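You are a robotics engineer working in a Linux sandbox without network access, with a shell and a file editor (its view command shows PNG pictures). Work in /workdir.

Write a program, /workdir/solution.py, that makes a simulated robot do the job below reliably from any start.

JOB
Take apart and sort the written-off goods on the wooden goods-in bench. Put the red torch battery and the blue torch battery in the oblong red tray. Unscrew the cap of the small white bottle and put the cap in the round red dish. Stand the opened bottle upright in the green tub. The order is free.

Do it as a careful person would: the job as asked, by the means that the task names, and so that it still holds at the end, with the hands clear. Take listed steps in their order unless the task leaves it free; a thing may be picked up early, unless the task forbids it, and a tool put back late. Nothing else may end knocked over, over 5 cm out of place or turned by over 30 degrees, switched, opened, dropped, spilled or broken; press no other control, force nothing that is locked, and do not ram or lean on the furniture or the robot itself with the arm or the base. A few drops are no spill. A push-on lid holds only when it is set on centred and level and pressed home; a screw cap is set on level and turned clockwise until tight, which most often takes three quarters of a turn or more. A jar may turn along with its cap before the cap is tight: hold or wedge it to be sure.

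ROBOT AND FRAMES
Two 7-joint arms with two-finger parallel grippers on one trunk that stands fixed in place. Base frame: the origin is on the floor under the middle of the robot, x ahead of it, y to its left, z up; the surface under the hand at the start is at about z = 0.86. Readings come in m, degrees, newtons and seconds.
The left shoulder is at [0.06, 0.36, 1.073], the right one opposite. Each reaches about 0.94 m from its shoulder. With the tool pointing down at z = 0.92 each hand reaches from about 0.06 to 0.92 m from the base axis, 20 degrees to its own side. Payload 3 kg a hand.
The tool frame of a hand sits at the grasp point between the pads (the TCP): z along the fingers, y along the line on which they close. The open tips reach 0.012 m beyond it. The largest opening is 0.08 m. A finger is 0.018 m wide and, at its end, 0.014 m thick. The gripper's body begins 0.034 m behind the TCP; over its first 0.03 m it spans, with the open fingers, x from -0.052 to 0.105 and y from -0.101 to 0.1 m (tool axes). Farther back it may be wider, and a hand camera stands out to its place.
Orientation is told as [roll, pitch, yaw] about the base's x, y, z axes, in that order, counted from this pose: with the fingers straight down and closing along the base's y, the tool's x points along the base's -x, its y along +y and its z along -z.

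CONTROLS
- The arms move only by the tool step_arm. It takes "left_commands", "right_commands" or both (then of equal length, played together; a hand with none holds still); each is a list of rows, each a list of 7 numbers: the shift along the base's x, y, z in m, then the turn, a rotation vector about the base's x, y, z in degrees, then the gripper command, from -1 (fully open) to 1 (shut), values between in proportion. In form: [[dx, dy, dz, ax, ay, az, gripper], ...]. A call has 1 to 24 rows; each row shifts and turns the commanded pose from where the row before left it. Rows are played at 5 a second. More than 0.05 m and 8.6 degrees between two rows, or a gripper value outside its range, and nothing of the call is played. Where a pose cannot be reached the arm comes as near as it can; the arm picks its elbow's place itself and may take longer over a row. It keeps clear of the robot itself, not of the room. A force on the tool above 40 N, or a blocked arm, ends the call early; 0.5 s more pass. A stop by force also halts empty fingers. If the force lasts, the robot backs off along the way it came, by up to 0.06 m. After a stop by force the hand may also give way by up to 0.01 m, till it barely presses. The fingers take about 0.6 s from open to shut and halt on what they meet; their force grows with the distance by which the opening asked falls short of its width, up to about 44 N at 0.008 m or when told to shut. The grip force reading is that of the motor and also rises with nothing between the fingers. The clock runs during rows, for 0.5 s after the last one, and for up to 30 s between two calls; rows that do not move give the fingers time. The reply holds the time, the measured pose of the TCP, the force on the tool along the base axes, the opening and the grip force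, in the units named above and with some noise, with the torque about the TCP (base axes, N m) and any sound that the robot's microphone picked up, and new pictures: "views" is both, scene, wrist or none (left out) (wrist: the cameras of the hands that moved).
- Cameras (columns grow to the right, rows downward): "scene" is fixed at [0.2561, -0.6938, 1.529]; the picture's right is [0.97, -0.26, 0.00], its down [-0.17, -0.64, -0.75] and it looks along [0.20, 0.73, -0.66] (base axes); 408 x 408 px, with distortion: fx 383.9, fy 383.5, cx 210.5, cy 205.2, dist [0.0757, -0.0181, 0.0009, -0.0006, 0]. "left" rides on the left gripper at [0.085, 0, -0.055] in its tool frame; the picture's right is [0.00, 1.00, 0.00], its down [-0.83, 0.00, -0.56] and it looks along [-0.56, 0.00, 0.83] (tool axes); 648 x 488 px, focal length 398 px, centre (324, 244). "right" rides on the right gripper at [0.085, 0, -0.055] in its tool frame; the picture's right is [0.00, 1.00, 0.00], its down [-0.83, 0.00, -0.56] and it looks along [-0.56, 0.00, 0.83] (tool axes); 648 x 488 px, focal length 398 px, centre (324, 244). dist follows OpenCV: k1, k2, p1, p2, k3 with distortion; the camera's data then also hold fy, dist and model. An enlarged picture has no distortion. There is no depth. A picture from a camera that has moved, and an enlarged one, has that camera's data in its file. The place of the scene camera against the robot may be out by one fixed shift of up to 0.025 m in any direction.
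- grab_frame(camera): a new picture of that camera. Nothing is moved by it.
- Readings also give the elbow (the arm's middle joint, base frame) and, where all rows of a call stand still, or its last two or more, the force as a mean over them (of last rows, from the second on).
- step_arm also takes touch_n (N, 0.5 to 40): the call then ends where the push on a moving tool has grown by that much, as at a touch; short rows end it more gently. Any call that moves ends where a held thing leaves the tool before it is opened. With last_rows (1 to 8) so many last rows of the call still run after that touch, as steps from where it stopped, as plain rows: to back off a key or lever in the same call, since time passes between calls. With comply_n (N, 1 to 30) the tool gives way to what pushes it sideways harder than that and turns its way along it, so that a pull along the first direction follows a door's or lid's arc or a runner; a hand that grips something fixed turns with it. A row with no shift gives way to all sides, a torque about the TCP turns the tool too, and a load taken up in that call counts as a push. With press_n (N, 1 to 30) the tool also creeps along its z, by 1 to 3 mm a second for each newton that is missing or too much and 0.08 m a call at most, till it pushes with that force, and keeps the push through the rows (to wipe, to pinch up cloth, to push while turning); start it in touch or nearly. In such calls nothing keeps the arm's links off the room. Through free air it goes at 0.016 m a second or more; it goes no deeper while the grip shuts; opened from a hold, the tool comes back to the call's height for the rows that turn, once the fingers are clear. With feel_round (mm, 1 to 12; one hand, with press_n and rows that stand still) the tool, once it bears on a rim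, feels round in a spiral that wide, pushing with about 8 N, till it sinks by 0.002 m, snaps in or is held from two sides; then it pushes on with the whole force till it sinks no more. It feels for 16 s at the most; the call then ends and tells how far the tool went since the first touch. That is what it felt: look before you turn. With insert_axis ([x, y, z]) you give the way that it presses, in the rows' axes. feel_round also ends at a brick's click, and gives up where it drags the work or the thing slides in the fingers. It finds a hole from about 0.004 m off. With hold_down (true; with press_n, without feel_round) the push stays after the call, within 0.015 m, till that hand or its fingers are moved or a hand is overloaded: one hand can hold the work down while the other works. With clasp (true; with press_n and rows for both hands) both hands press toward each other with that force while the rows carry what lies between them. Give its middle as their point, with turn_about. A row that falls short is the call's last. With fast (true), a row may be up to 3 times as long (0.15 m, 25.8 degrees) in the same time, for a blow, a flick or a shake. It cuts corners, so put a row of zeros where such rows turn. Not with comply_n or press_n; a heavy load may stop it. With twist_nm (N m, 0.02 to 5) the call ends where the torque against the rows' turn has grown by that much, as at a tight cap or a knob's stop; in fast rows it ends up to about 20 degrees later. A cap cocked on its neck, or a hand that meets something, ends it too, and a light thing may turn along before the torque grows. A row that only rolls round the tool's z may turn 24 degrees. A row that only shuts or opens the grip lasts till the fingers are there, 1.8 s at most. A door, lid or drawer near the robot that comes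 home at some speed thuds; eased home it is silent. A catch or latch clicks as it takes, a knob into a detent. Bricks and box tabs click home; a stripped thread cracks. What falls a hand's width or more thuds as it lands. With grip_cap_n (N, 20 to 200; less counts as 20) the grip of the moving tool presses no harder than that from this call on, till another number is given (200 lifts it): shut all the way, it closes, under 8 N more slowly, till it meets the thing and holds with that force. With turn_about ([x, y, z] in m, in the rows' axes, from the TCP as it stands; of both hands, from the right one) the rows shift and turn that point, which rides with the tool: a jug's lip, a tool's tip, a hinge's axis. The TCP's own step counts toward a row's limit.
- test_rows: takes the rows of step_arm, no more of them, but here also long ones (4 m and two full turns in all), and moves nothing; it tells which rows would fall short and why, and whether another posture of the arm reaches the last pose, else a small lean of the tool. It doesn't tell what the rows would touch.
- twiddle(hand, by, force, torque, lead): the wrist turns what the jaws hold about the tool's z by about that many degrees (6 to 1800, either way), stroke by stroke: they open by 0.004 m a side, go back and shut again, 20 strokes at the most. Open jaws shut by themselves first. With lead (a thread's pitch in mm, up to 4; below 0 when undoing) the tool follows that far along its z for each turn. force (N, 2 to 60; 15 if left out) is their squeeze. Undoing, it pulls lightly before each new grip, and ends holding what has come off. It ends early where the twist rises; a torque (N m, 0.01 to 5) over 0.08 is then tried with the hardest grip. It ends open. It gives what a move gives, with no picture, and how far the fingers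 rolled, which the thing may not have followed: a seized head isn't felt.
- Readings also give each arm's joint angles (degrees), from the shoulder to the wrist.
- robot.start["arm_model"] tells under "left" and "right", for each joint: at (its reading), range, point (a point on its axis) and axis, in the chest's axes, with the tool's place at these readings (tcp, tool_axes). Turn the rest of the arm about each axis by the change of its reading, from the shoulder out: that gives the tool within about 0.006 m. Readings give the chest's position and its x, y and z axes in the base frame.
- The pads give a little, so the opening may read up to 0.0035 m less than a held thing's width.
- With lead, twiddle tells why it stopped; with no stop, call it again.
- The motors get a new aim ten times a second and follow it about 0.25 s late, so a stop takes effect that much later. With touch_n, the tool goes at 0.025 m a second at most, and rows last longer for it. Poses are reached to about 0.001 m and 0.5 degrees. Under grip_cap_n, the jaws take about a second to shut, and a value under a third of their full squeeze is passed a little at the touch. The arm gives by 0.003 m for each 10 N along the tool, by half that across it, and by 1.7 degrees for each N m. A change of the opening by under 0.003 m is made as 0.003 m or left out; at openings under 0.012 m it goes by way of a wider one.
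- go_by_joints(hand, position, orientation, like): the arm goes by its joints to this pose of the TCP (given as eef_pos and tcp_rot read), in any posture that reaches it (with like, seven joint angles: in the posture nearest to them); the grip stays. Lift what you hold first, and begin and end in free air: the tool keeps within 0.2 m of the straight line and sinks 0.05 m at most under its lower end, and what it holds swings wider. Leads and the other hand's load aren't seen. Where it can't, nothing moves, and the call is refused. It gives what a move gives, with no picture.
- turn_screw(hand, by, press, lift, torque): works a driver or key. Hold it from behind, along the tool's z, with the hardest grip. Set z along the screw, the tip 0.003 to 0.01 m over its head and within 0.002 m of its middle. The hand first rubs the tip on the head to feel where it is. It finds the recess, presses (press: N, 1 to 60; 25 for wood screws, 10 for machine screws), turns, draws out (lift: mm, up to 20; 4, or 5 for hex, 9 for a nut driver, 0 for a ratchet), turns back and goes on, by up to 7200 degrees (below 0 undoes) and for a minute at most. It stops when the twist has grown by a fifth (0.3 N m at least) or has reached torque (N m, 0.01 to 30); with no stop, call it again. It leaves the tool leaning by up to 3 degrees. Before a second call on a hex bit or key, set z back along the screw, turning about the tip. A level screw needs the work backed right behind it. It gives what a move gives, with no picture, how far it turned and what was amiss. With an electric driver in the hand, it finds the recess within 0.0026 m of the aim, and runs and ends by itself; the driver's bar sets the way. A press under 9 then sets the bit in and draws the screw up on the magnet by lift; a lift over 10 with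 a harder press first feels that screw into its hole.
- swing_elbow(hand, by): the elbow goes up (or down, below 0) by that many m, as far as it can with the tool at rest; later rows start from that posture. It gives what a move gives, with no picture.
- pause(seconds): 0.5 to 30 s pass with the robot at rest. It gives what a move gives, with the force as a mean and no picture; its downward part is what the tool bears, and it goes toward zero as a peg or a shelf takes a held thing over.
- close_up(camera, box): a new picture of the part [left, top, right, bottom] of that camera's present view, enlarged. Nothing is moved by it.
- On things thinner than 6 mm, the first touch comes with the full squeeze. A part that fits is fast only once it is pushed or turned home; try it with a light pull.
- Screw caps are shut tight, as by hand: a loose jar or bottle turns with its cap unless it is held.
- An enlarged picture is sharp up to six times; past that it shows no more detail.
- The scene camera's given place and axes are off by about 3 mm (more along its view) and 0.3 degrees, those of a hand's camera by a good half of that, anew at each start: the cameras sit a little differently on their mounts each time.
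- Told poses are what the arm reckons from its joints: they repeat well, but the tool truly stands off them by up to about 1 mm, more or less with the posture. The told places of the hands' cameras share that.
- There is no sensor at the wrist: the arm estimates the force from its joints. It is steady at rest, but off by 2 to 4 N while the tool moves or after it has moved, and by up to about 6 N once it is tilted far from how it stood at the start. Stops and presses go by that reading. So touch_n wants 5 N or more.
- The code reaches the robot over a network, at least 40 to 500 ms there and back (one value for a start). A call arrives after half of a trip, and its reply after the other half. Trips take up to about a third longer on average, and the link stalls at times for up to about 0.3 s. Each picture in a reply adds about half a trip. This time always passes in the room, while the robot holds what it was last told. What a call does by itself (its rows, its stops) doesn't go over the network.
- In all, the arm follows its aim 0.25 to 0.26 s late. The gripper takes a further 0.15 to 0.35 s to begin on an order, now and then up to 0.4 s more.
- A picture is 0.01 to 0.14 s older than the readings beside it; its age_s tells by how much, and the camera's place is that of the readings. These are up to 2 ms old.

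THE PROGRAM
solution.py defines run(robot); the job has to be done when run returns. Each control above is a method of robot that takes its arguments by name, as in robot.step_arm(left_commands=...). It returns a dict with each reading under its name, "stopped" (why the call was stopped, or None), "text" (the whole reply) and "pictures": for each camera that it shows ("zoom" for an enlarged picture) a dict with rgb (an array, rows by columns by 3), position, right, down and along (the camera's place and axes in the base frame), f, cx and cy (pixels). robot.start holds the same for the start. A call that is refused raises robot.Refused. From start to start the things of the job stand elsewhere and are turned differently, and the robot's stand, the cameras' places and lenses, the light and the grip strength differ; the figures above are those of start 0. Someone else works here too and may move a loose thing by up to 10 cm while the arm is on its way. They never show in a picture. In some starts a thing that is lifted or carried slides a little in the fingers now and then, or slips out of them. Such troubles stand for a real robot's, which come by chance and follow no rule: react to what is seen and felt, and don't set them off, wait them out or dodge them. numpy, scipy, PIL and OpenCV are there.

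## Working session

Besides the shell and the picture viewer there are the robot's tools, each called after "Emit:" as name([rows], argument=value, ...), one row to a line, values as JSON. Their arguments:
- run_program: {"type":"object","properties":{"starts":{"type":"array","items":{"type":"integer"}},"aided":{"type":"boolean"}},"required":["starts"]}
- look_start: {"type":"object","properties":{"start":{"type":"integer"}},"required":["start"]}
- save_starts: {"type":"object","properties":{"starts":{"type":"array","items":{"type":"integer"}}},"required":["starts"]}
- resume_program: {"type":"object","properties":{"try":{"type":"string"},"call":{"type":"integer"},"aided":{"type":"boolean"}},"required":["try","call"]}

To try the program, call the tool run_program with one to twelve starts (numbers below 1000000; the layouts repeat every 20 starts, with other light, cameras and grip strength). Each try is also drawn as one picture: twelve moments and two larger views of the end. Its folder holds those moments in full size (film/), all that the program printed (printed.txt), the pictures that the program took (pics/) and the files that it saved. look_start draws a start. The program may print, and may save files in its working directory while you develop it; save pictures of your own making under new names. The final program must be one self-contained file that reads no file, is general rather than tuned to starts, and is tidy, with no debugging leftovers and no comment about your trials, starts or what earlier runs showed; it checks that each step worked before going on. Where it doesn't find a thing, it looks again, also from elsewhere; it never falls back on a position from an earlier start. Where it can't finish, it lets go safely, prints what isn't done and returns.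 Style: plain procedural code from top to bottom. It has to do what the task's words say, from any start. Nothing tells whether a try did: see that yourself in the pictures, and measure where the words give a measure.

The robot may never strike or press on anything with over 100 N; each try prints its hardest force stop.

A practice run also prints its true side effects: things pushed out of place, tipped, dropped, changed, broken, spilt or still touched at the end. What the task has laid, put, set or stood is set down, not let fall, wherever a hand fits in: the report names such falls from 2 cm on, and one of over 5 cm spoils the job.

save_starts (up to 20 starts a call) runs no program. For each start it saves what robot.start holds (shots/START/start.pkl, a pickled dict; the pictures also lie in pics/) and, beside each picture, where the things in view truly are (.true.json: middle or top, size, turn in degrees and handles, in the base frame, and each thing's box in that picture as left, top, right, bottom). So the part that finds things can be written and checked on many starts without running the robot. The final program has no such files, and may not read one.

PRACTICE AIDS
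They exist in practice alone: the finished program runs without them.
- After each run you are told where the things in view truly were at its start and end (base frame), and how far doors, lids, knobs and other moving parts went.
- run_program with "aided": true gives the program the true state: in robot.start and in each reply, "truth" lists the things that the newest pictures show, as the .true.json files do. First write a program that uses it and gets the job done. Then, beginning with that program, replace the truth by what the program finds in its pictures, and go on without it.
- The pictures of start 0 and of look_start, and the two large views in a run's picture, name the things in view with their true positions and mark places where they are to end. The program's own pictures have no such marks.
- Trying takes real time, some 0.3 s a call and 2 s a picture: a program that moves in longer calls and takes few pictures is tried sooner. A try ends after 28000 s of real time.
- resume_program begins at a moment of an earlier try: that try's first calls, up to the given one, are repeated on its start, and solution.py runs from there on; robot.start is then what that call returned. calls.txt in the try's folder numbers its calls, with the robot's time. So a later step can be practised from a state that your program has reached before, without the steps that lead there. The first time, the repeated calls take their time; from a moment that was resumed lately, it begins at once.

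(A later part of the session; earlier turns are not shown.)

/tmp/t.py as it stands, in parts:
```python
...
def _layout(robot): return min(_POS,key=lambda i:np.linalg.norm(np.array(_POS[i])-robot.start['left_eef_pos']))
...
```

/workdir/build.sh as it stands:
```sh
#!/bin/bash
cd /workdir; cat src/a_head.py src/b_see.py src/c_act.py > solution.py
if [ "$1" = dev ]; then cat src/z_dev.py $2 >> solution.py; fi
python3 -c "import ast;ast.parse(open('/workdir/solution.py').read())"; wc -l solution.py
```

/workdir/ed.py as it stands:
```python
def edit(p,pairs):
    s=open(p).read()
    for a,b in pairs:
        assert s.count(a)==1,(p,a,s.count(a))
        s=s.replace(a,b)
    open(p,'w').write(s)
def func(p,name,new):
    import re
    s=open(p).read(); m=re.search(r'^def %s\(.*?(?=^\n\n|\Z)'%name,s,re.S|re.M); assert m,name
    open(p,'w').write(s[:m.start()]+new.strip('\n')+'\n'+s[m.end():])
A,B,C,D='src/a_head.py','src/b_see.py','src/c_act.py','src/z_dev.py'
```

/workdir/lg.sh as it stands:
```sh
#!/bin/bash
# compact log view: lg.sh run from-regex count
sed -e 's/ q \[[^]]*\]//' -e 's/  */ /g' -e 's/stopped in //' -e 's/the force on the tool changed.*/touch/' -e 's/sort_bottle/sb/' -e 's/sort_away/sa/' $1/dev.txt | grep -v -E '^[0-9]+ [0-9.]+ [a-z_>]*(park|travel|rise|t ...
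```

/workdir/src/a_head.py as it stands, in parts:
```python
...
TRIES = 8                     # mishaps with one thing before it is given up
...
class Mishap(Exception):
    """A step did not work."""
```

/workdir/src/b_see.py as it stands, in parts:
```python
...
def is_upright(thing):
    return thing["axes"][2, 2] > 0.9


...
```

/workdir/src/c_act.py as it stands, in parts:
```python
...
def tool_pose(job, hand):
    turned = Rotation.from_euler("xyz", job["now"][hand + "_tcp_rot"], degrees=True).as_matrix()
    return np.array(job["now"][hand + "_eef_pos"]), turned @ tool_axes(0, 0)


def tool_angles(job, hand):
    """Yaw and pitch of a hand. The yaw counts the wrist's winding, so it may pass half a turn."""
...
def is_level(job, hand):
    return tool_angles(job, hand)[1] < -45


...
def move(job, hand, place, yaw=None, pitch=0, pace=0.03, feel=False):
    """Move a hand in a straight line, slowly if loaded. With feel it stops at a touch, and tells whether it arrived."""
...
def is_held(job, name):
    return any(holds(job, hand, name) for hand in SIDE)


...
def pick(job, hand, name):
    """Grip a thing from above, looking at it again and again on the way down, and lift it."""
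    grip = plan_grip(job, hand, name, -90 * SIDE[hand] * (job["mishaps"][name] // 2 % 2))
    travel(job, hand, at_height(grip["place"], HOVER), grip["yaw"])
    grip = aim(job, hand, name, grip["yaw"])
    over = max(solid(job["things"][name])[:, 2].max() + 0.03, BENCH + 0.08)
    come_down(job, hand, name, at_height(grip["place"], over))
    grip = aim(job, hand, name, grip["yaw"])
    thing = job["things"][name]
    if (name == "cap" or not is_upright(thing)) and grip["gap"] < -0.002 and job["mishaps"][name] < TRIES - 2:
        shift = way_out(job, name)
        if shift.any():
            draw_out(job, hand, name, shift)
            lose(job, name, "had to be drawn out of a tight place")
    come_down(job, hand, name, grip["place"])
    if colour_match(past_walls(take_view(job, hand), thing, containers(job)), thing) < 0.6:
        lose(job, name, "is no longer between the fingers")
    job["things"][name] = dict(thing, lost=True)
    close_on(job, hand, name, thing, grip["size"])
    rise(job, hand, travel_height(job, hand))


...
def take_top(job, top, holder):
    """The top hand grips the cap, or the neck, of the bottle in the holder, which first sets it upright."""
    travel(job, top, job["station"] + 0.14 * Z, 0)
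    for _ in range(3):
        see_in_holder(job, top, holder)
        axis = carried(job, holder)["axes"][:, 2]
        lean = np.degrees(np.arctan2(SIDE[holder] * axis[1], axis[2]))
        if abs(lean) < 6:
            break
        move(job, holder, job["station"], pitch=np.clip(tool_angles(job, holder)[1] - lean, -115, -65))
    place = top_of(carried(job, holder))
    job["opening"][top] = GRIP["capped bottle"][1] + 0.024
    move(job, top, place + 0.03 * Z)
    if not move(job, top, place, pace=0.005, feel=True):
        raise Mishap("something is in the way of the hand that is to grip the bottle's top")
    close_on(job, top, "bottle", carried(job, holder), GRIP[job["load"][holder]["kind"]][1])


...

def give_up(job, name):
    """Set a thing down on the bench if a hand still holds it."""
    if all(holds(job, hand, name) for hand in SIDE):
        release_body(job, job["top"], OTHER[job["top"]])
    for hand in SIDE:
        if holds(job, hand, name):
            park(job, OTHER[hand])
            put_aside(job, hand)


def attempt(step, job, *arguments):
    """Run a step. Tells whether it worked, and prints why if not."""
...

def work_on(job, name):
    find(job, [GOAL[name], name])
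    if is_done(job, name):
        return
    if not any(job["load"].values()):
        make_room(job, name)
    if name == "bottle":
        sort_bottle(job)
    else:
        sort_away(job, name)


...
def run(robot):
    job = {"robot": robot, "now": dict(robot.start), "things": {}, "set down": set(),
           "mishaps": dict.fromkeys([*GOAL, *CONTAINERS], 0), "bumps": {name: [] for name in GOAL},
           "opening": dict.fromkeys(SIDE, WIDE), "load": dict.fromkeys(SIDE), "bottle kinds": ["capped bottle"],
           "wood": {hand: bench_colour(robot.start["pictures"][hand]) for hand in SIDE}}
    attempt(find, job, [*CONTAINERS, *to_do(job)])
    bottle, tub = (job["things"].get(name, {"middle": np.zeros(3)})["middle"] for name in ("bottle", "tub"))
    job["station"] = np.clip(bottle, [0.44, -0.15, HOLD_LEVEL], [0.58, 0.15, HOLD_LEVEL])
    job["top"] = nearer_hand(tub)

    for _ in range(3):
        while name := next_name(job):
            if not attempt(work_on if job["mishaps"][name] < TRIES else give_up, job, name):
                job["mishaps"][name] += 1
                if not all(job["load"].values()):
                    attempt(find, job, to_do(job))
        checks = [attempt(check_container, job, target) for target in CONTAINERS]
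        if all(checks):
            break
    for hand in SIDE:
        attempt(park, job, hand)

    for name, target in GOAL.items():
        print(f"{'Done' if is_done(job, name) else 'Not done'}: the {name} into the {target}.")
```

Emit:
run_program(starts=[8,1,4,9,10,11,6,13], aided=true)

```text
start 8: the program ran to its end; ended at 620 s after 300 calls; force stops 0; side effects: none; picture: runs/037_start8/film.png
truly, at the start (base frame, m): torch battery middle [0.37, 0.05, 0.89], turned 180.0 degrees; faulty goods tray top [0.43, 0.25, 0.864], turned -180.0 degrees; torch battery middle [0.49, 0.06, 0.89], turned 180.0 degrees; pill bottle middle [0.47, -0.1, 0.908], turned -180.0 degrees; ball dish top [0.45, -0.3, 0.864], turned 180.0 degrees; food waste tub top [0.62, -0.3, 0.863], turned -180.0 degrees; food waste tub middle [0.62, -0.3, 0.89], turned -180.0 degrees; lid middle [0.47, -0.1, 0.95], turned 180.0 degrees; ball dish middle [0.45, -0.3, 0.878], turned 180.0 degrees; rubber stamp middle [0.7, -0.15, 0.899], turned -90.0 degrees; delivery note middle [0.65, 0.04, 0.86], turned -94.0 degrees; can press ram middle [0.669, -0.65, 1.091], slid to 0.0 (shut 0.0, open 0.105); faulty goods tray middle [0.43, 0.25, 0.882], turned -180.0 degrees; empty carton middle [0.7, 0.42, 0.95], turned -87.0 degrees; can press lever middle [0.765, -0.673, 1.202], turned to 0.0 degrees (shut 0.0, open 135.0)
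truly, at the end (base frame, m): torch battery middle [0.437, 0.251, 0.881], turned 180.0 degrees; faulty goods tray top [0.43, 0.25, 0.864], turned 180.0 degrees; torch battery middle [0.381, 0.249, 0.894], turned -90.0 degrees; pill bottle middle [0.618, -0.3, 0.912], turned 179.0 degrees; ball dish top [0.45, -0.3, 0.864], turned 180.0 degrees; food waste tub top [0.62, -0.3, 0.863], turned 180.0 degrees; lid middle [0.452, -0.302, 0.873], turned 0.0 degrees; ball dish middle [0.45, -0.3, 0.878], turned 180.0 degrees; faulty goods tray middle [0.43, 0.25, 0.882], turned 180.0 degrees; can press ram middle [0.669, -0.65, 1.091], slid to 0.0 (shut 0.0, open 0.105)
truly, parts that move: can press ram slides from 0 (shut) to 105 (open) mm: 0 at the start, 0 to 0 on the way, 0 at the end; can press lever turns from 0 (shut) to 135 (open) degrees: 0 at the start, 0 to 0 on the way, 0 at the end
0 scenario ('red battery', 'at', -0.03, 0.04, 0.035, 0, 55)
212 Mishap: the blue battery is not where it was expected.
324 Mishap: the left hand did not get to [0.399 0.288 0.934].
333 Mishap: the left hand did not get to [0.399 0.288 0.934].
348 Mishap: the red battery slipped out of the left hand.

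start 1: the program ran to its end; ended at 334 s after 185 calls; force stops 0; side effects: cell red was dropped, not set down; torch battery was let fall 9 cm into its place; picture: runs/037_start1/film.png
truly, at the start (base frame, m): torch battery middle [0.37, 0.0, 0.89], turned 180.0 degrees; faulty goods tray top [0.43, 0.2, 0.864], turned 180.0 degrees; torch battery middle [0.49, 0.01, 0.89], turned 180.0 degrees; pill bottle middle [0.47, -0.15, 0.908], turned 180.0 degrees; ball dish top [0.45, -0.35, 0.864], turned 180.0 degrees; food waste tub top [0.62, -0.35, 0.863], turned 180.0 degrees; lid middle [0.47, -0.15, 0.95], turned 180.0 degrees; ball dish middle [0.45, -0.35, 0.878], turned 180.0 degrees; food waste tub middle [0.62, -0.35, 0.89], turned 180.0 degrees; delivery note middle [0.65, -0.01, 0.86], turned -94.0 degrees; rubber stamp middle [0.7, -0.2, 0.899], turned -90.0 degrees; faulty goods tray middle [0.43, 0.2, 0.882], turned 180.0 degrees; empty carton middle [0.7, 0.37, 0.95], turned -87.0 degrees
truly, at the end (base frame, m): torch battery middle [0.384, 0.197, 0.894], turned -165.0 degrees; faulty goods tray top [0.43, 0.2, 0.864], turned 180.0 degrees; torch battery middle [0.444, 0.198, 0.894], turned 180.0 degrees; pill bottle middle [0.619, -0.351, 0.912], turned -180.0 degrees; ball dish top [0.45, -0.35, 0.864], turned 180.0 degrees; food waste tub top [0.62, -0.35, 0.863], turned 180.0 degrees; lid middle [0.45, -0.349, 0.873], turned -19.0 degrees; ball dish middle [0.45, -0.35, 0.878], turned 180.0 degrees; faulty goods tray middle [0.43, 0.2, 0.882], turned 180.0 degrees
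0 scenario ('red battery', 'at', -0.05, -0.02, 0.1, 0, 20)
268 Mishap: the red battery slipped out of the left hand.

start 4: the program ran to its end; ended at 413 s after 205 calls; force stops 0; side effects: none; picture: runs/037_start4/film.png
truly, at the start (base frame, m): torch battery middle [0.37, 0.1, 0.89], turned 180.0 degrees; faulty goods tray top [0.43, 0.3, 0.864], turned 180.0 degrees; torch battery middle [0.49, 0.11, 0.89], turned 180.0 degrees; pill bottle middle [0.47, -0.05, 0.908], turned 180.0 degrees; ball dish top [0.45, -0.25, 0.864], turned 180.0 degrees; food waste tub top [0.62, -0.25, 0.863], turned 180.0 degrees; lid middle [0.47, -0.05, 0.95], turned 180.0 degrees; food waste tub middle [0.62, -0.25, 0.89], turned 180.0 degrees; ball dish middle [0.45, -0.25, 0.878], turned 180.0 degrees; rubber stamp middle [0.7, -0.1, 0.899], turned -90.0 degrees; faulty goods tray middle [0.43, 0.3, 0.882], turned 180.0 degrees; empty carton middle [0.7, 0.47, 0.95], turned -87.0 degrees; delivery note middle [0.65, 0.09, 0.86], turned -94.0 degrees; can press ram middle [0.669, -0.6, 1.091], slid to 0.0 (shut 0.0, open 0.105)
truly, at the end (base frame, m): torch battery middle [0.387, 0.297, 0.894], turned 180.0 degrees; faulty goods tray top [0.43, 0.298, 0.864], turned 180.0 degrees; torch battery middle [0.44, 0.295, 0.881], turned 178.0 degrees; pill bottle middle [0.617, -0.25, 0.912], turned -179.0 degrees; ball dish top [0.45, -0.25, 0.864], turned 180.0 degrees; food waste tub top [0.62, -0.25, 0.863], turned 180.0 degrees; faulty goods tray middle [0.43, 0.298, 0.882], turned 180.0 degrees; can press ram middle [0.669, -0.6, 1.091], slid to 0.0 (shut 0.0, open 0.105); lid middle [0.449, -0.251, 0.873], turned -9.0 degrees; ball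 dish middle [0.45, -0.25, 0.878], turned 180.0 degrees
truly, parts that move: can press ram slides from 0 (shut) to 105 (open) mm: 0 at the start, 0 to 0 on the way, 0 at the end
0 scenario ('blue battery', 'at', 0.0, -0.1, 0.11, 0, 20)
230 Mishap: the blue battery slipped out of the left hand.
265 Mishap: the blue battery had to be drawn out of a tight place.

start 9: the program ran to its end; ended at 567 s after 298 calls; force stops 0; side effects: none; picture: runs/037_start9/film.png
truly, at the start (base frame, m): torch battery middle [0.42, 0.05, 0.89], turned 180.0 degrees; faulty goods tray top [0.48, 0.25, 0.864], turned -180.0 degrees; torch battery middle [0.54, 0.06, 0.89], turned 180.0 degrees; pill bottle middle [0.52, -0.1, 0.908], turned -180.0 degrees; ball dish top [0.5, -0.3, 0.864], turned 180.0 degrees; food waste tub top [0.67, -0.3, 0.863], turned -180.0 degrees; lid middle [0.52, -0.1, 0.95], turned 180.0 degrees; ball dish middle [0.5, -0.3, 0.878], turned 180.0 degrees; food waste tub middle [0.67, -0.3, 0.89], turned -180.0 degrees; rubber stamp middle [0.75, -0.15, 0.899], turned -90.0 degrees; faulty goods tray middle [0.48, 0.25, 0.882], turned -180.0 degrees; delivery note middle [0.7, 0.04, 0.86], turned -94.0 degrees; empty carton middle [0.75, 0.42, 0.95], turned -87.0 degrees; can press ram middle [0.719, -0.65, 1.091], slid to 0.0 (shut 0.0, open 0.105)
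truly, at the end (base frame, m): torch battery middle [0.437, 0.249, 0.894], turned 180.0 degrees; faulty goods tray top [0.48, 0.25, 0.864], turned -180.0 degrees; torch battery middle [0.498, 0.247, 0.894], turned -180.0 degrees; pill bottle middle [0.674, -0.305, 0.912], turned 75.0 degrees; ball dish top [0.5, -0.3, 0.864], turned 180.0 degrees; food waste tub top [0.674, -0.301, 0.863], turned 177.0 degrees; lid middle [0.499, -0.303, 0.873], turned -48.0 degrees; ball dish middle [0.5, -0.3, 0.878], turned 180.0 degrees; faulty goods tray middle [0.48, 0.25, 0.882], turned -180.0 degrees
truly, parts that move: can press ram slides from 0 (shut) to 105 (open) mm: 0 at the start, 0 to 0 on the way, 0 at the end; can press lever turns from 0 (shut) to 135 (open) degrees: 0 at the start, 0 to 0 on the way, 0 at the end
0 scenario ('bottle', 'at', 0.0, 0.02, 0.08, 0, 20)
160 Mishap: the bottle slipped out of the right hand.
187 Mishap: the right hand got no grip on the bottle.
277 Mishap: the bottle had to be drawn out of a tight place.

start 10: the program ran to its end; ended at 402 s after 206 calls; force stops 0; side effects: none; picture: runs/037_start10/film.png
truly, at the start (base frame, m): torch battery middle [0.37, 0.15, 0.89], turned 180.0 degrees; faulty goods tray top [0.43, 0.35, 0.864], turned 180.0 degrees; torch battery middle [0.49, 0.16, 0.89], turned 180.0 degrees; pill bottle middle [0.47, 0.0, 0.908], turned 180.0 degrees; ball dish top [0.45, -0.2, 0.864], turned 180.0 degrees; food waste tub top [0.62, -0.2, 0.863], turned 180.0 degrees; empty carton middle [0.7, 0.52, 0.95], turned -87.0 degrees; faulty goods tray middle [0.43, 0.35, 0.882], turned 180.0 degrees; delivery note middle [0.65, 0.14, 0.86], turned -94.0 degrees; food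 waste tub middle [0.62, -0.2, 0.89], turned 180.0 degrees; lid middle [0.47, 0.0, 0.95], turned 180.0 degrees; rubber stamp middle [0.7, -0.05, 0.899], turned -90.0 degrees; ball dish middle [0.45, -0.2, 0.878], turned 180.0 degrees; can press ram middle [0.669, -0.55, 1.091], slid to 0.0 (shut 0.0, open 0.105)
truly, at the end (base frame, m): torch battery middle [0.387, 0.35, 0.894], turned -180.0 degrees; faulty goods tray top [0.43, 0.35, 0.864], turned 180.0 degrees; torch battery middle [0.447, 0.348, 0.894], turned 180.0 degrees; pill bottle middle [0.617, -0.201, 0.912], turned -176.0 degrees; ball dish top [0.443, -0.207, 0.864], turned -178.0 degrees; food waste tub top [0.62, -0.2, 0.863], turned 180.0 degrees; faulty goods tray middle [0.43, 0.35, 0.882], turned 180.0 degrees; can press ram middle [0.669, -0.55, 1.091], slid to 0.0 (shut 0.0, open 0.105); ball dish middle [0.443, -0.207, 0.878], turned -178.0 degrees; lid middle [0.442, -0.208, 0.873], turned -37.0 degrees
truly, parts that move: can press ram slides from 0 (shut) to 105 (open) mm: 0 at the start, 0 to 0 on the way, 0 at the end
0 scenario ('cap', 'at', 0.03, 0.05, 0.2, 0, 0)
107 Mishap: the cap slipped out of the right hand.
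261 Mishap: the blue battery slipped out of the left hand.

start 11: the program ran to its end; ended at 348 s after 223 calls; force stops 0; side effects: pill bottle tipped; picture: runs/037_start11/film.png
truly, at the start (base frame, m): torch battery middle [0.37, 0.05, 0.89], turned 180.0 degrees; faulty goods tray top [0.43, 0.25, 0.864], turned -180.0 degrees; torch battery middle [0.49, 0.06, 0.89], turned 180.0 degrees; pill bottle middle [0.47, -0.1, 0.908], turned -180.0 degrees; ball dish top [0.45, -0.3, 0.864], turned 180.0 degrees; food waste tub top [0.62, -0.3, 0.863], turned -180.0 degrees; faulty goods tray middle [0.43, 0.25, 0.882], turned -180.0 degrees; food waste tub middle [0.62, -0.3, 0.89], turned -180.0 degrees; lid middle [0.47, -0.1, 0.95], turned 180.0 degrees; ball dish middle [0.45, -0.3, 0.878], turned 180.0 degrees; delivery note middle [0.65, 0.04, 0.86], turned -94.0 degrees; rubber stamp middle [0.7, -0.15, 0.899], turned -90.0 degrees; can press ram middle [0.669, -0.65, 1.091], slid to 0.0 (shut 0.0, open 0.105); empty carton middle [0.7, 0.42, 0.95], turned -87.0 degrees; can press lever middle [0.765, -0.673, 1.202], turned to 0.0 degrees (shut 0.0, open 135.0)
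truly, at the end (base frame, m): torch battery middle [0.384, 0.251, 0.894], turned -180.0 degrees; faulty goods tray top [0.43, 0.25, 0.864], turned -180.0 degrees; torch battery middle [0.445, 0.252, 0.894], turned 180.0 degrees; pill bottle middle [0.486, -0.101, 0.885], turned -89.0 degrees; ball dish top [0.45, -0.3, 0.864], turned 180.0 degrees; food waste tub top [0.62, -0.3, 0.863], turned -180.0 degrees; ball dish middle [0.45, -0.3, 0.878], turned 180.0 degrees; faulty goods tray middle [0.43, 0.25, 0.882], turned -180.0 degrees; can press ram middle [0.669, -0.65, 1.091], slid to 0.0 (shut 0.0, open 0.105)
truly, parts that move: can press ram slides from 0 (shut) to 105 (open) mm: 0 at the start, 0 to 0 on the way, 0 at the end; can press lever turns from 0 (shut) to 135 (open) degrees: 0 at the start, 0 to 0 on the way, 0 at the end
0 scenario ('bottle', 'at', -0.07, 0.07, 0.09, 0, 15)
39 Mishap: the bottle slipped out of the right hand.
105 Mishap: something is in the way of the hand that is to grip the bottle's top.
120 Mishap: something is in the way of the hand that is to grip the bottle's top.
134 Mishap: something is in the way of the hand that is to grip the bottle's top.
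148 Mishap: something is in the way of the hand that is to grip the bottle's top.
161 Mishap: something is in the way of the hand that is to grip the bottle's top.
175 Mishap: something is in the way of the hand that is to grip the bottle's top.
189 Mishap: something is in the way of the hand that is to grip the bottle's top.
348 Not done: the bottle into the tub.
348 Not done: the cap into the dish.

start 6: the program ran to its end; ended at 368 s after 205 calls; force stops 0; side effects: none; picture: runs/037_start6/film.png
truly, at the start (base frame, m): torch battery middle [0.47, 0.1, 0.89], turned 180.0 degrees; faulty goods tray top [0.53, 0.3, 0.864], turned 180.0 degrees; torch battery middle [0.59, 0.11, 0.89], turned 180.0 degrees; pill bottle middle [0.57, -0.05, 0.908], turned 180.0 degrees; ball dish top [0.55, -0.25, 0.864], turned 180.0 degrees; food waste tub top [0.72, -0.25, 0.863], turned 180.0 degrees; lid middle [0.57, -0.05, 0.95], turned 180.0 degrees; ball dish middle [0.55, -0.25, 0.878], turned 180.0 degrees; faulty goods tray middle [0.53, 0.3, 0.882], turned 180.0 degrees; food waste tub middle [0.72, -0.25, 0.89], turned 180.0 degrees; rubber stamp middle [0.8, -0.1, 0.899], turned -90.0 degrees; delivery note middle [0.75, 0.09, 0.86], turned -94.0 degrees
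truly, at the end (base frame, m): torch battery middle [0.488, 0.299, 0.894], turned 180.0 degrees; faulty goods tray top [0.53, 0.3, 0.864], turned 180.0 degrees; torch battery middle [0.548, 0.299, 0.894], turned -180.0 degrees; pill bottle middle [0.718, -0.252, 0.912], turned -173.0 degrees; ball dish top [0.55, -0.25, 0.864], turned 180.0 degrees; food waste tub top [0.72, -0.25, 0.863], turned 180.0 degrees; faulty goods tray middle [0.53, 0.3, 0.882], turned 180.0 degrees
truly, parts that move: can press ram slides from 0 (shut) to 105 (open) mm: 0 at the start, 0 to 0 on the way, 0 at the end
0 scenario ('cap', 'at', 0.02, 0.07, 0.15, 0, 10)
98 Mishap: the cap slipped out of the right hand.
184 Mishap: the cap had to be drawn out of a tight place.

start 13: the program ran to its end; ended at 696 s after 382 calls; force stops 0; side effects: cell red was dropped, not set down; torch battery was let fall 11 cm into its place; picture: runs/037_start13/film.png
truly, at the start (base frame, m): torch battery middle [0.37, 0.1, 0.89], turned 180.0 degrees; faulty goods tray top [0.43, 0.3, 0.864], turned 180.0 degrees; torch battery middle [0.49, 0.11, 0.89], turned 180.0 degrees; pill bottle middle [0.47, -0.05, 0.908], turned 180.0 degrees; ball dish top [0.45, -0.25, 0.864], turned 180.0 degrees; food waste tub top [0.62, -0.25, 0.863], turned 180.0 degrees; food waste tub middle [0.62, -0.25, 0.89], turned 180.0 degrees; ball dish middle [0.45, -0.25, 0.878], turned 180.0 degrees; lid middle [0.47, -0.05, 0.95], turned 180.0 degrees; faulty goods tray middle [0.43, 0.3, 0.882], turned 180.0 degrees; empty carton middle [0.7, 0.47, 0.95], turned -87.0 degrees; rubber stamp middle [0.7, -0.1, 0.899], turned -90.0 degrees; delivery note middle [0.65, 0.09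, 0.86], turned -94.0 degrees; can press ram middle [0.669, -0.6, 1.091], slid to 0.0 (shut 0.0, open 0.105)
truly, at the end (base frame, m): torch battery middle [0.44, 0.299, 0.881], turned 0.0 degrees; faulty goods tray top [0.43, 0.3, 0.864], turned 180.0 degrees; torch battery middle [0.387, 0.302, 0.88], turned -90.0 degrees; pill bottle middle [0.618, -0.252, 0.912], turned -179.0 degrees; ball dish top [0.45, -0.25, 0.864], turned 180.0 degrees; food waste tub top [0.62, -0.25, 0.863], turned 180.0 degrees; faulty goods tray middle [0.43, 0.3, 0.882], turned 180.0 degrees; can press ram middle [0.669, -0.6, 1.091], slid to 0.0 (shut 0.0, open 0.105); lid middle [0.451, -0.252, 0.873], turned -15.0 degrees; ball dish middle [0.45, -0.25, 0.878], turned 180.0 degrees
truly, parts that move: can press ram slides from 0 (shut) to 105 (open) mm: 0 at the start, 0 to 0 on the way, 0 at the end
0 scenario ('red battery', 'at', -0.03, -0.06, 0.12, 0, 0)
193 Mishap: the blue battery is not where it was expected.
285 Mishap: the red battery slipped out of the left hand.
324 Mishap: the red battery slipped out of the left hand.
411 Mishap: the red battery had to be drawn out of a tight place.
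609 Mishap: the blue battery slipped out of the left hand.
```

```bash
cd /workdir; ./lg.sh runs/037_start11 "slipped out" 48; echo -----; ./lg.sh runs/037_start1 "INJECT" 32
```

```text
PRINT Mishap: the bottle slipped out of the right hand.
 note bottle [0.4025 0.008 0.886 ] L62 0.93 err [-3 -1 0] tilt 90
 track bottle [0.4035 0.008 0.886 ] L62 0.94 err [-2 -1 0] tilt 90 off 1.0
31 52.9 fetch>pick>aim L [0.3918, -0.014, 1.0702] yaw 62 F [-0.7, -1.7, 1.0] w 0.075 g 0.0 
32 58.3 fetch>pick>come_down L [0.392, -0.0141, 0.9528] yaw 62 F [0.6, -1.5, 0.5] w 0.075 g 0.0 
33 59.4 fetch>pick>come_down L [0.392, -0.0143, 0.9429] yaw 62 F [-0.8, -0.8, 0.4] w 0.075 g 0.0 
 track bottle [0.4035 0.0085 0.886 ] L62 0.92 err [-2 0 0] tilt 90 off 0.5
36 61.8 fetch>pick>aim L [0.3921, -0.0129, 0.9431] yaw 61 F [0.1, -0.9, 0.4] w 0.075 g 0.0 
37 64.9 fetch>pick>come_down L [0.3913, -0.0145, 0.8879] yaw 61 F [0.6, -0.2, 0.5] w 0.075 g 0.0 
40 68.6 fetch>pick>close_on L [0.3915, -0.0146, 0.888] yaw 61 F [0.2, -0.4, 0.6] w 0.0487 g 21.1 
45 86.1 sb L [0.4695, -0.1012, 1.0541] yaw 143 F [-1.3, -1.4, -2.0] w 0.0484 g 25.2 
 in holder bottle [ 0.4685 -0.1081 1.078 ] U 0.8 err [ 0 -1 -3] tilt 6 axis [ 0. -0.11 0.99]
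49 92.4 sb>take_top L [0.4682, -0.1004, 1.0544] yaw -89 F [-0.8, -2.0, -2.7] w 0.0484 g 25.3 
 in holder bottle [ 0.468 -0.1106 1.0788] U 0.81 err [ 0 -1 -3] tilt 12 axis [ 0. -0.24 0.97]
52 96.8 sb>take_top L [0.4671, -0.1015, 1.0549] yaw -90 F [-1.6, -1.5, -1.9] w 0.0484 g 25.4 
 in holder bottle [ 0.4673 -0.1177 1.076 ] L-89 0.84 err [ 0 -1 -3] tilt 26 axis [ 0. -0.47 0.88]
55 99.9 sb>take_top L [0.4675, -0.1002, 1.0552] yaw -90 F [-1.9, -1.8, -2.3] w 0.0484 g 25.6 
56 101.3 sb>take_top R [0.4675, -0.141, 1.1424] yaw 0 F [-1.9, 2.1, -0.3] w 0.0701 g 0.0 
57 103.6 sb>take_top R [0.4682, -0.1414, 1.1173] yaw 0 F [-2.5, 1.0, -1.4] w 0.067 g 0.7 STOP row 7 (right hand): touch
PRINT Mishap: something is in the way of the hand that is to grip the bottle's top.
 in holder bottle [ 0.4676 -0.1188 1.0715] L-89 0.81 err [ 1 -1 -4] tilt 30 axis [ 0. -0.54 0.84]
62 109.8 sb>take_top L [0.4676, -0.1, 1.0553] yaw -90 F [-0.8, -2.0, -2.5] w 0.0484 g 25.5 
 in holder bottle [ 0.4676 -0.1189 1.0732] L-89 0.81 err [ 0 -1 -5] tilt 30 axis [ 0. -0.54 0.84]
65 112.2 sb>take_top L [0.4674, -0.101, 1.0551] yaw -90 F [-0.8, -1.3, -1.8] w 0.0484 g 24.9 
 in holder bottle [ 0.4673 -0.1204 1.0732] L-89 0.81 err [ 0 -2 -5] tilt 31 axis [ 0. -0.55 0.84]
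68 114.7 sb>take_top L [0.468, -0.0999, 1.0549] yaw -90 F [-0.2, -2.2, -2.0] w 0.0484 g 24.8 
69 116.1 sb>take_top R [0.4676, -0.143, 1.1405] yaw 0 F [-3.0, 0.5, 1.2] w 0.0701 g 0.0 
70 118.4 sb>take_top R [0.4683, -0.1418, 1.116] yaw 0 F [-0.4, 0.3, 1.0] w 0.067 g 0.1 STOP row 7 (right hand): touch
PRINT Mishap: something is in the way of the hand that is to grip the bottle's top.
 in holder bottle [ 0.4677 -0.1194 1.0701] L-89 0.82 err [ 0 -2 -5] tilt 31 axis [ 0. -0.53 0.85]
75 124.0 sb>take_top L [0.4677, -0.1007, 1.0551] yaw -90 F [-0.1, -1.1, -2.1] w 0.0484 g 25.4 
 in holder bottle [ 0.4678 -0.1193 1.073 ] L-90 0.82 err [ 0 -2 -5] tilt 31 axis [-0. -0.53 0.85]
78 126.4 sb>take_top L [0.4673, -0.0995, 1.0549] yaw -89 F [-0.5, -1.1, -1.7] w 0.0484 g 25.5 
 in holder bottle [ 0.4674 -0.1188 1.0739] L-89 0.83 err [ 0 -2 -4] tilt 30 axis [ 0. -0.53 0.85]
81 128.9 sb>take_top L [0.4678, -0.1008, 1.0557] yaw -90 F [-0.4, -1.2, -2.1] w 0.0484 g 25.2 
82 130.2 sb>take_top R [0.4691, -0.1446, 1.1412] yaw 0 F [-1.3, 0.5, 0.4] w 0.0701 g 0.0 
83 132.3 sb>take_top R [0.4677, -0.1432, 1.1169] yaw 0 F [0.2, -0.2, 0.8] w 0.067 g 0.1 STOP row 6 (right hand): touch
PRINT Mishap: something is in the way of the hand that is to grip the bottle's top.
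 in holder bottle [ 0.4674 -0.1206 1.0712] L-89 0.81 err [ 0 -2 -5] tilt 31 axis [ 0. -0.54 0.84]
88 137.7 sb>take_top L [0.4684, -0.1001, 1.0554] yaw -90 F [0.3, -0.9, -2.3] w 0.0484 g 25.8 
 in holder bottle [ 0.4672 -0.1196 1.074 ] L-89 0.82 err [ 0 -2 -4] tilt 30 axis [ 0. -0.53 0.85]
91 140.1 sb>take_top L [0.4681, -0.1004, 1.0548] yaw -90 F [-1.0, -1.7, -2.0] w 0.0484 g 25.2 
 in holder bottle [ 0.468 -0.1194 1.0738] L-90 0.82 err [ 0 -2 -4] tilt 31 axis [-0. -0.54 0.84]
94 142.6 sb>take_top L [0.4674, -0.1008, 1.0548] yaw -90 F [-0.6, -2.3, -1.6] w 0.0484 g 25.1 
95 143.8 sb>take_top R [0.4675, -0.1436, 1.1403] yaw 0 F [-1.5, 1.3, 0.4] w 0.0701 g 0.0 
96 146.0 sb>take_top R [0.4678, -0.1423, 1.1172] yaw 0 F [-1.6, 0.3, 2.0] w 0.067 g 0.1 STOP row 6 (right hand): touch
PRINT Mishap: something is in the way of the hand that is to grip the bottle's top.
 in holder bottle [ 0.467 -0.1193 1.0721] L-89 0.82 err [ 0 -2 -4] tilt 31 axis [ 0. -0.55 0.84]
-----
INJECT ('red battery', 'at', -0.05, -0.02, 0.1, 0, 20) left
137 261.5 sa>put L [0.3771, 0.1791, 1.001] yaw 0 F [0.2, -0.4, 0.2] w 0.0799 g 0.0 ## heard: thud
138 267.5 sa>put L [0.3771, 0.1791, 1.001] yaw 0 F [0.3, -0.4, 0.3] w 0.0 g 26.8 
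PRINT Mishap: the red battery slipped out of the left hand.
 note red battery [0.36 0.178 0.8932] U 0.75 err [-3 -1 -1] tilt 0
 track red battery [0.36 0.179 0.8932] U 0.81 err [-3 0 -1] tilt 0 off 1.0
145 275.9 fetch>pick>aim L [0.3603, 0.179, 1.0708] yaw -15 F [-0.1, -0.6, 0.3] w 0.0596 g 0.0 
146 281.2 fetch>pick>come_down L [0.3602, 0.1791, 0.9528] yaw -15 F [0.8, 0.5, 0.0] w 0.0559 g 0.1 
 track red battery [0.361 0.179 0.8932] U 0.72 err [-2 0 -1] tilt 0 off 1.0
149 283.2 fetch>pick>aim L [0.3613, 0.1796, 0.9529] yaw -15 F [-0.9, 0.7, -0.4] w 0.0559 g 0.1 
150 285.8 fetch>pick>come_down L [0.361, 0.1778, 0.9043] yaw -15 F [0.6, -0.6, -0.1] w 0.0559 g 0.0 
153 289.6 fetch>pick>close_on L [0.3613, 0.1779, 0.9042] yaw -15 F [0.3, -0.7, -0.5] w 0.0329 g 21.6 
 track tray [0.427 0.199 0.882] U 0.65 err [-3 -1 0] tilt 0 off 0.7
159 296.7 sa>put>put L [0.3817, 0.197, 1.0194] yaw 0 F [-0.4, 0.2, -1.8] w 0.0329 g 21.5 
160 298.1 sa>put>put L [0.382, 0.1971, 0.9795] yaw 0 F [-0.5, 0.2, -1.6] w 0.0329 g 21.6 
 track tray [0.427 0.198 0.882] U 0.62 err [-3 -2 0] tilt 0 off 1.0
163 303.4 put>put>lower L [0.3818, 0.1978, 0.9122] yaw 0 F [1.0, -0.1, -0.9] w 0.0329 g 21.4 
164 305.3 put>put>lower L [0.3818, 0.1977, 0.9045] yaw 0 F [0.7, 0.3, 0.2] w 0.0329 g 21.5 STOP row 7 (left hand): touch
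166 308.3 put>put>let_go L [0.3818, 0.1976, 0.9044] yaw 0 F [0.4, 0.3, 0.2] w 0.0488 g 0.1 
167 310.1 put>put>let_go L [0.3824, 0.1971, 0.9545] yaw 0 F [0.3, 0.5, -1.8] w 0.0488 g 0.1 
168 313.4 put>put>let_go L [0.3821, 0.1974, 0.9549] yaw 0 F [0.0, -0.1, -1.1] w 0.0 g 9.7 
 track tray [0.4255 0.198 0.882 ] U 0.83 err [-4 -2 0] tilt 0 off 1.5
 track red battery [0.3803 0.1966 0.8932] U 0.8 err [-4 0 -1] tilt 0 off 1.4
 track tray [0.4255 0.1975 0.882 ] U 0.84 err [-4 -2 0] tilt 0 off 0.5
 track blue battery [0.4399 0.1952 0.8932] U 0.78 err [-4 -3 -1] tilt 0 off 0.0
 track red battery [0.3803 0.1961 0.8932] U 0.8 err [-4 -1 -1] tilt 0 off 0.5
 track dish [ 0.4505 -0.349 0.8775] U 0.94 err [ 1 1 -1] tilt 0 off 0.0
 track cap [ 0.4504 -0.3482 0.872 ] U 0.99 err [ 0 1 -1] tilt 0 off 0.0
 track tub [ 0.621 -0.3485 0.8895] U 0.93 err [ 1 2 -1] tilt 0 off 0.5
 track bottle [ 0.622 -0.3486 0.907 ] U 0.89 err [3 2 0] tilt 0 off 0.5
PRINT Done: the bottle into the tub.
PRINT Done: the cap into the dish.
```

View /workdir/runs/037_start11/film.png

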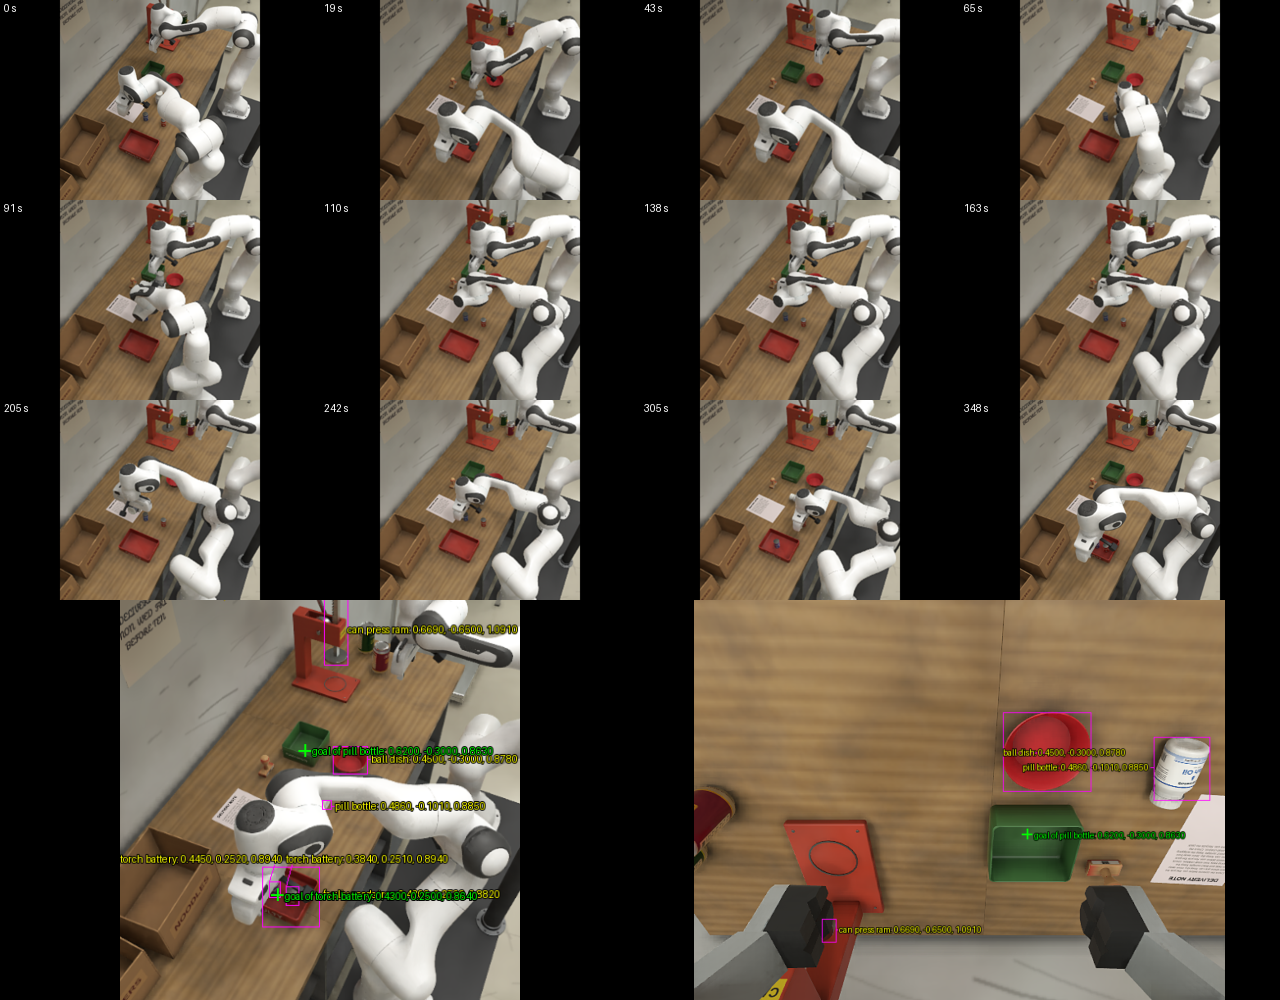

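```bash
cd /workdir && cat > /tmp/e.py <<'EOF'
from ed import *
edit(C,[("tool_angles(job, holder)[1] - lean, -115, -65)","tool_angles(job, holder)[1] + lean, -110, -65)"),
('''    close_on(job, hand, name, thing, grip["size"])
''','''    close_on(job, hand, name, thing, grip["size"])
    job["hold until"][name] = min(job["mishaps"][name] + 3, TRIES)
'''),
('''def give_up(job, name):
    """Set a thing down on the bench if a hand still holds it."""
''','''def unload(job, name):
    """Set a held thing down on the bench, to grip it anew or to give it up."""
'''),
('''def work_on(job, name):
''','''def work_on(job, name):
    if is_held(job, name) and job["mishaps"][name] >= job["hold until"].get(name, TRIES):
        unload(job, name)
        return
'''),
('''attempt(work_on if job["mishaps"][name] < TRIES else give_up, job, name)''','''attempt(work_on, job, name)'''),
('''"things": {}, "set down": set(),
''','''"things": {}, "set down": set(), "hold until": {},
'''),
])
EOF
PYTHONPATH=. python3 /tmp/e.py; cat > t_s.py <<'EOF'
_SCEN={11:('capped',0.0,0.0,0.03,0,40),0:('capped',0.0,0.0,0.03,0,40),4:('capped',0.0,0.0,0.03,0,-40),6:('bottle','at',-0.12,0.2,0.03,0,40),3:('capped',0.0,0.0,0.03,0,40)}
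_LEAN={11:12,0:-12,4:18,6:-18,3:0}
_close_on=close_on
def close_on(job,hand,name,thing,size):
    if name=='bottle' and not is_upright(thing) and not is_level(job,hand) and not is_held(job,name):
        move(job,hand,tool_pose(job,hand)[0]+0.002*Z,pitch=_LEAN.get(_layout(job['robot']),0),feel=True)
    _close_on(job,hand,name,thing,size)
_take_top=take_top; _N=[0]
def take_top(job,top,holder):
    if _layout(job['robot'])==3 and _N[0]<3:
        _N[0]+=1; raise Mishap('staged failure of take_top')
    _take_top(job,top,holder)
EOF
cat t_base.py t_s.py > /tmp/t.py; ./build.sh dev /tmp/t.py; awk 'length>120' src/[abc]*.py
```

```text
1278 solution.py
```

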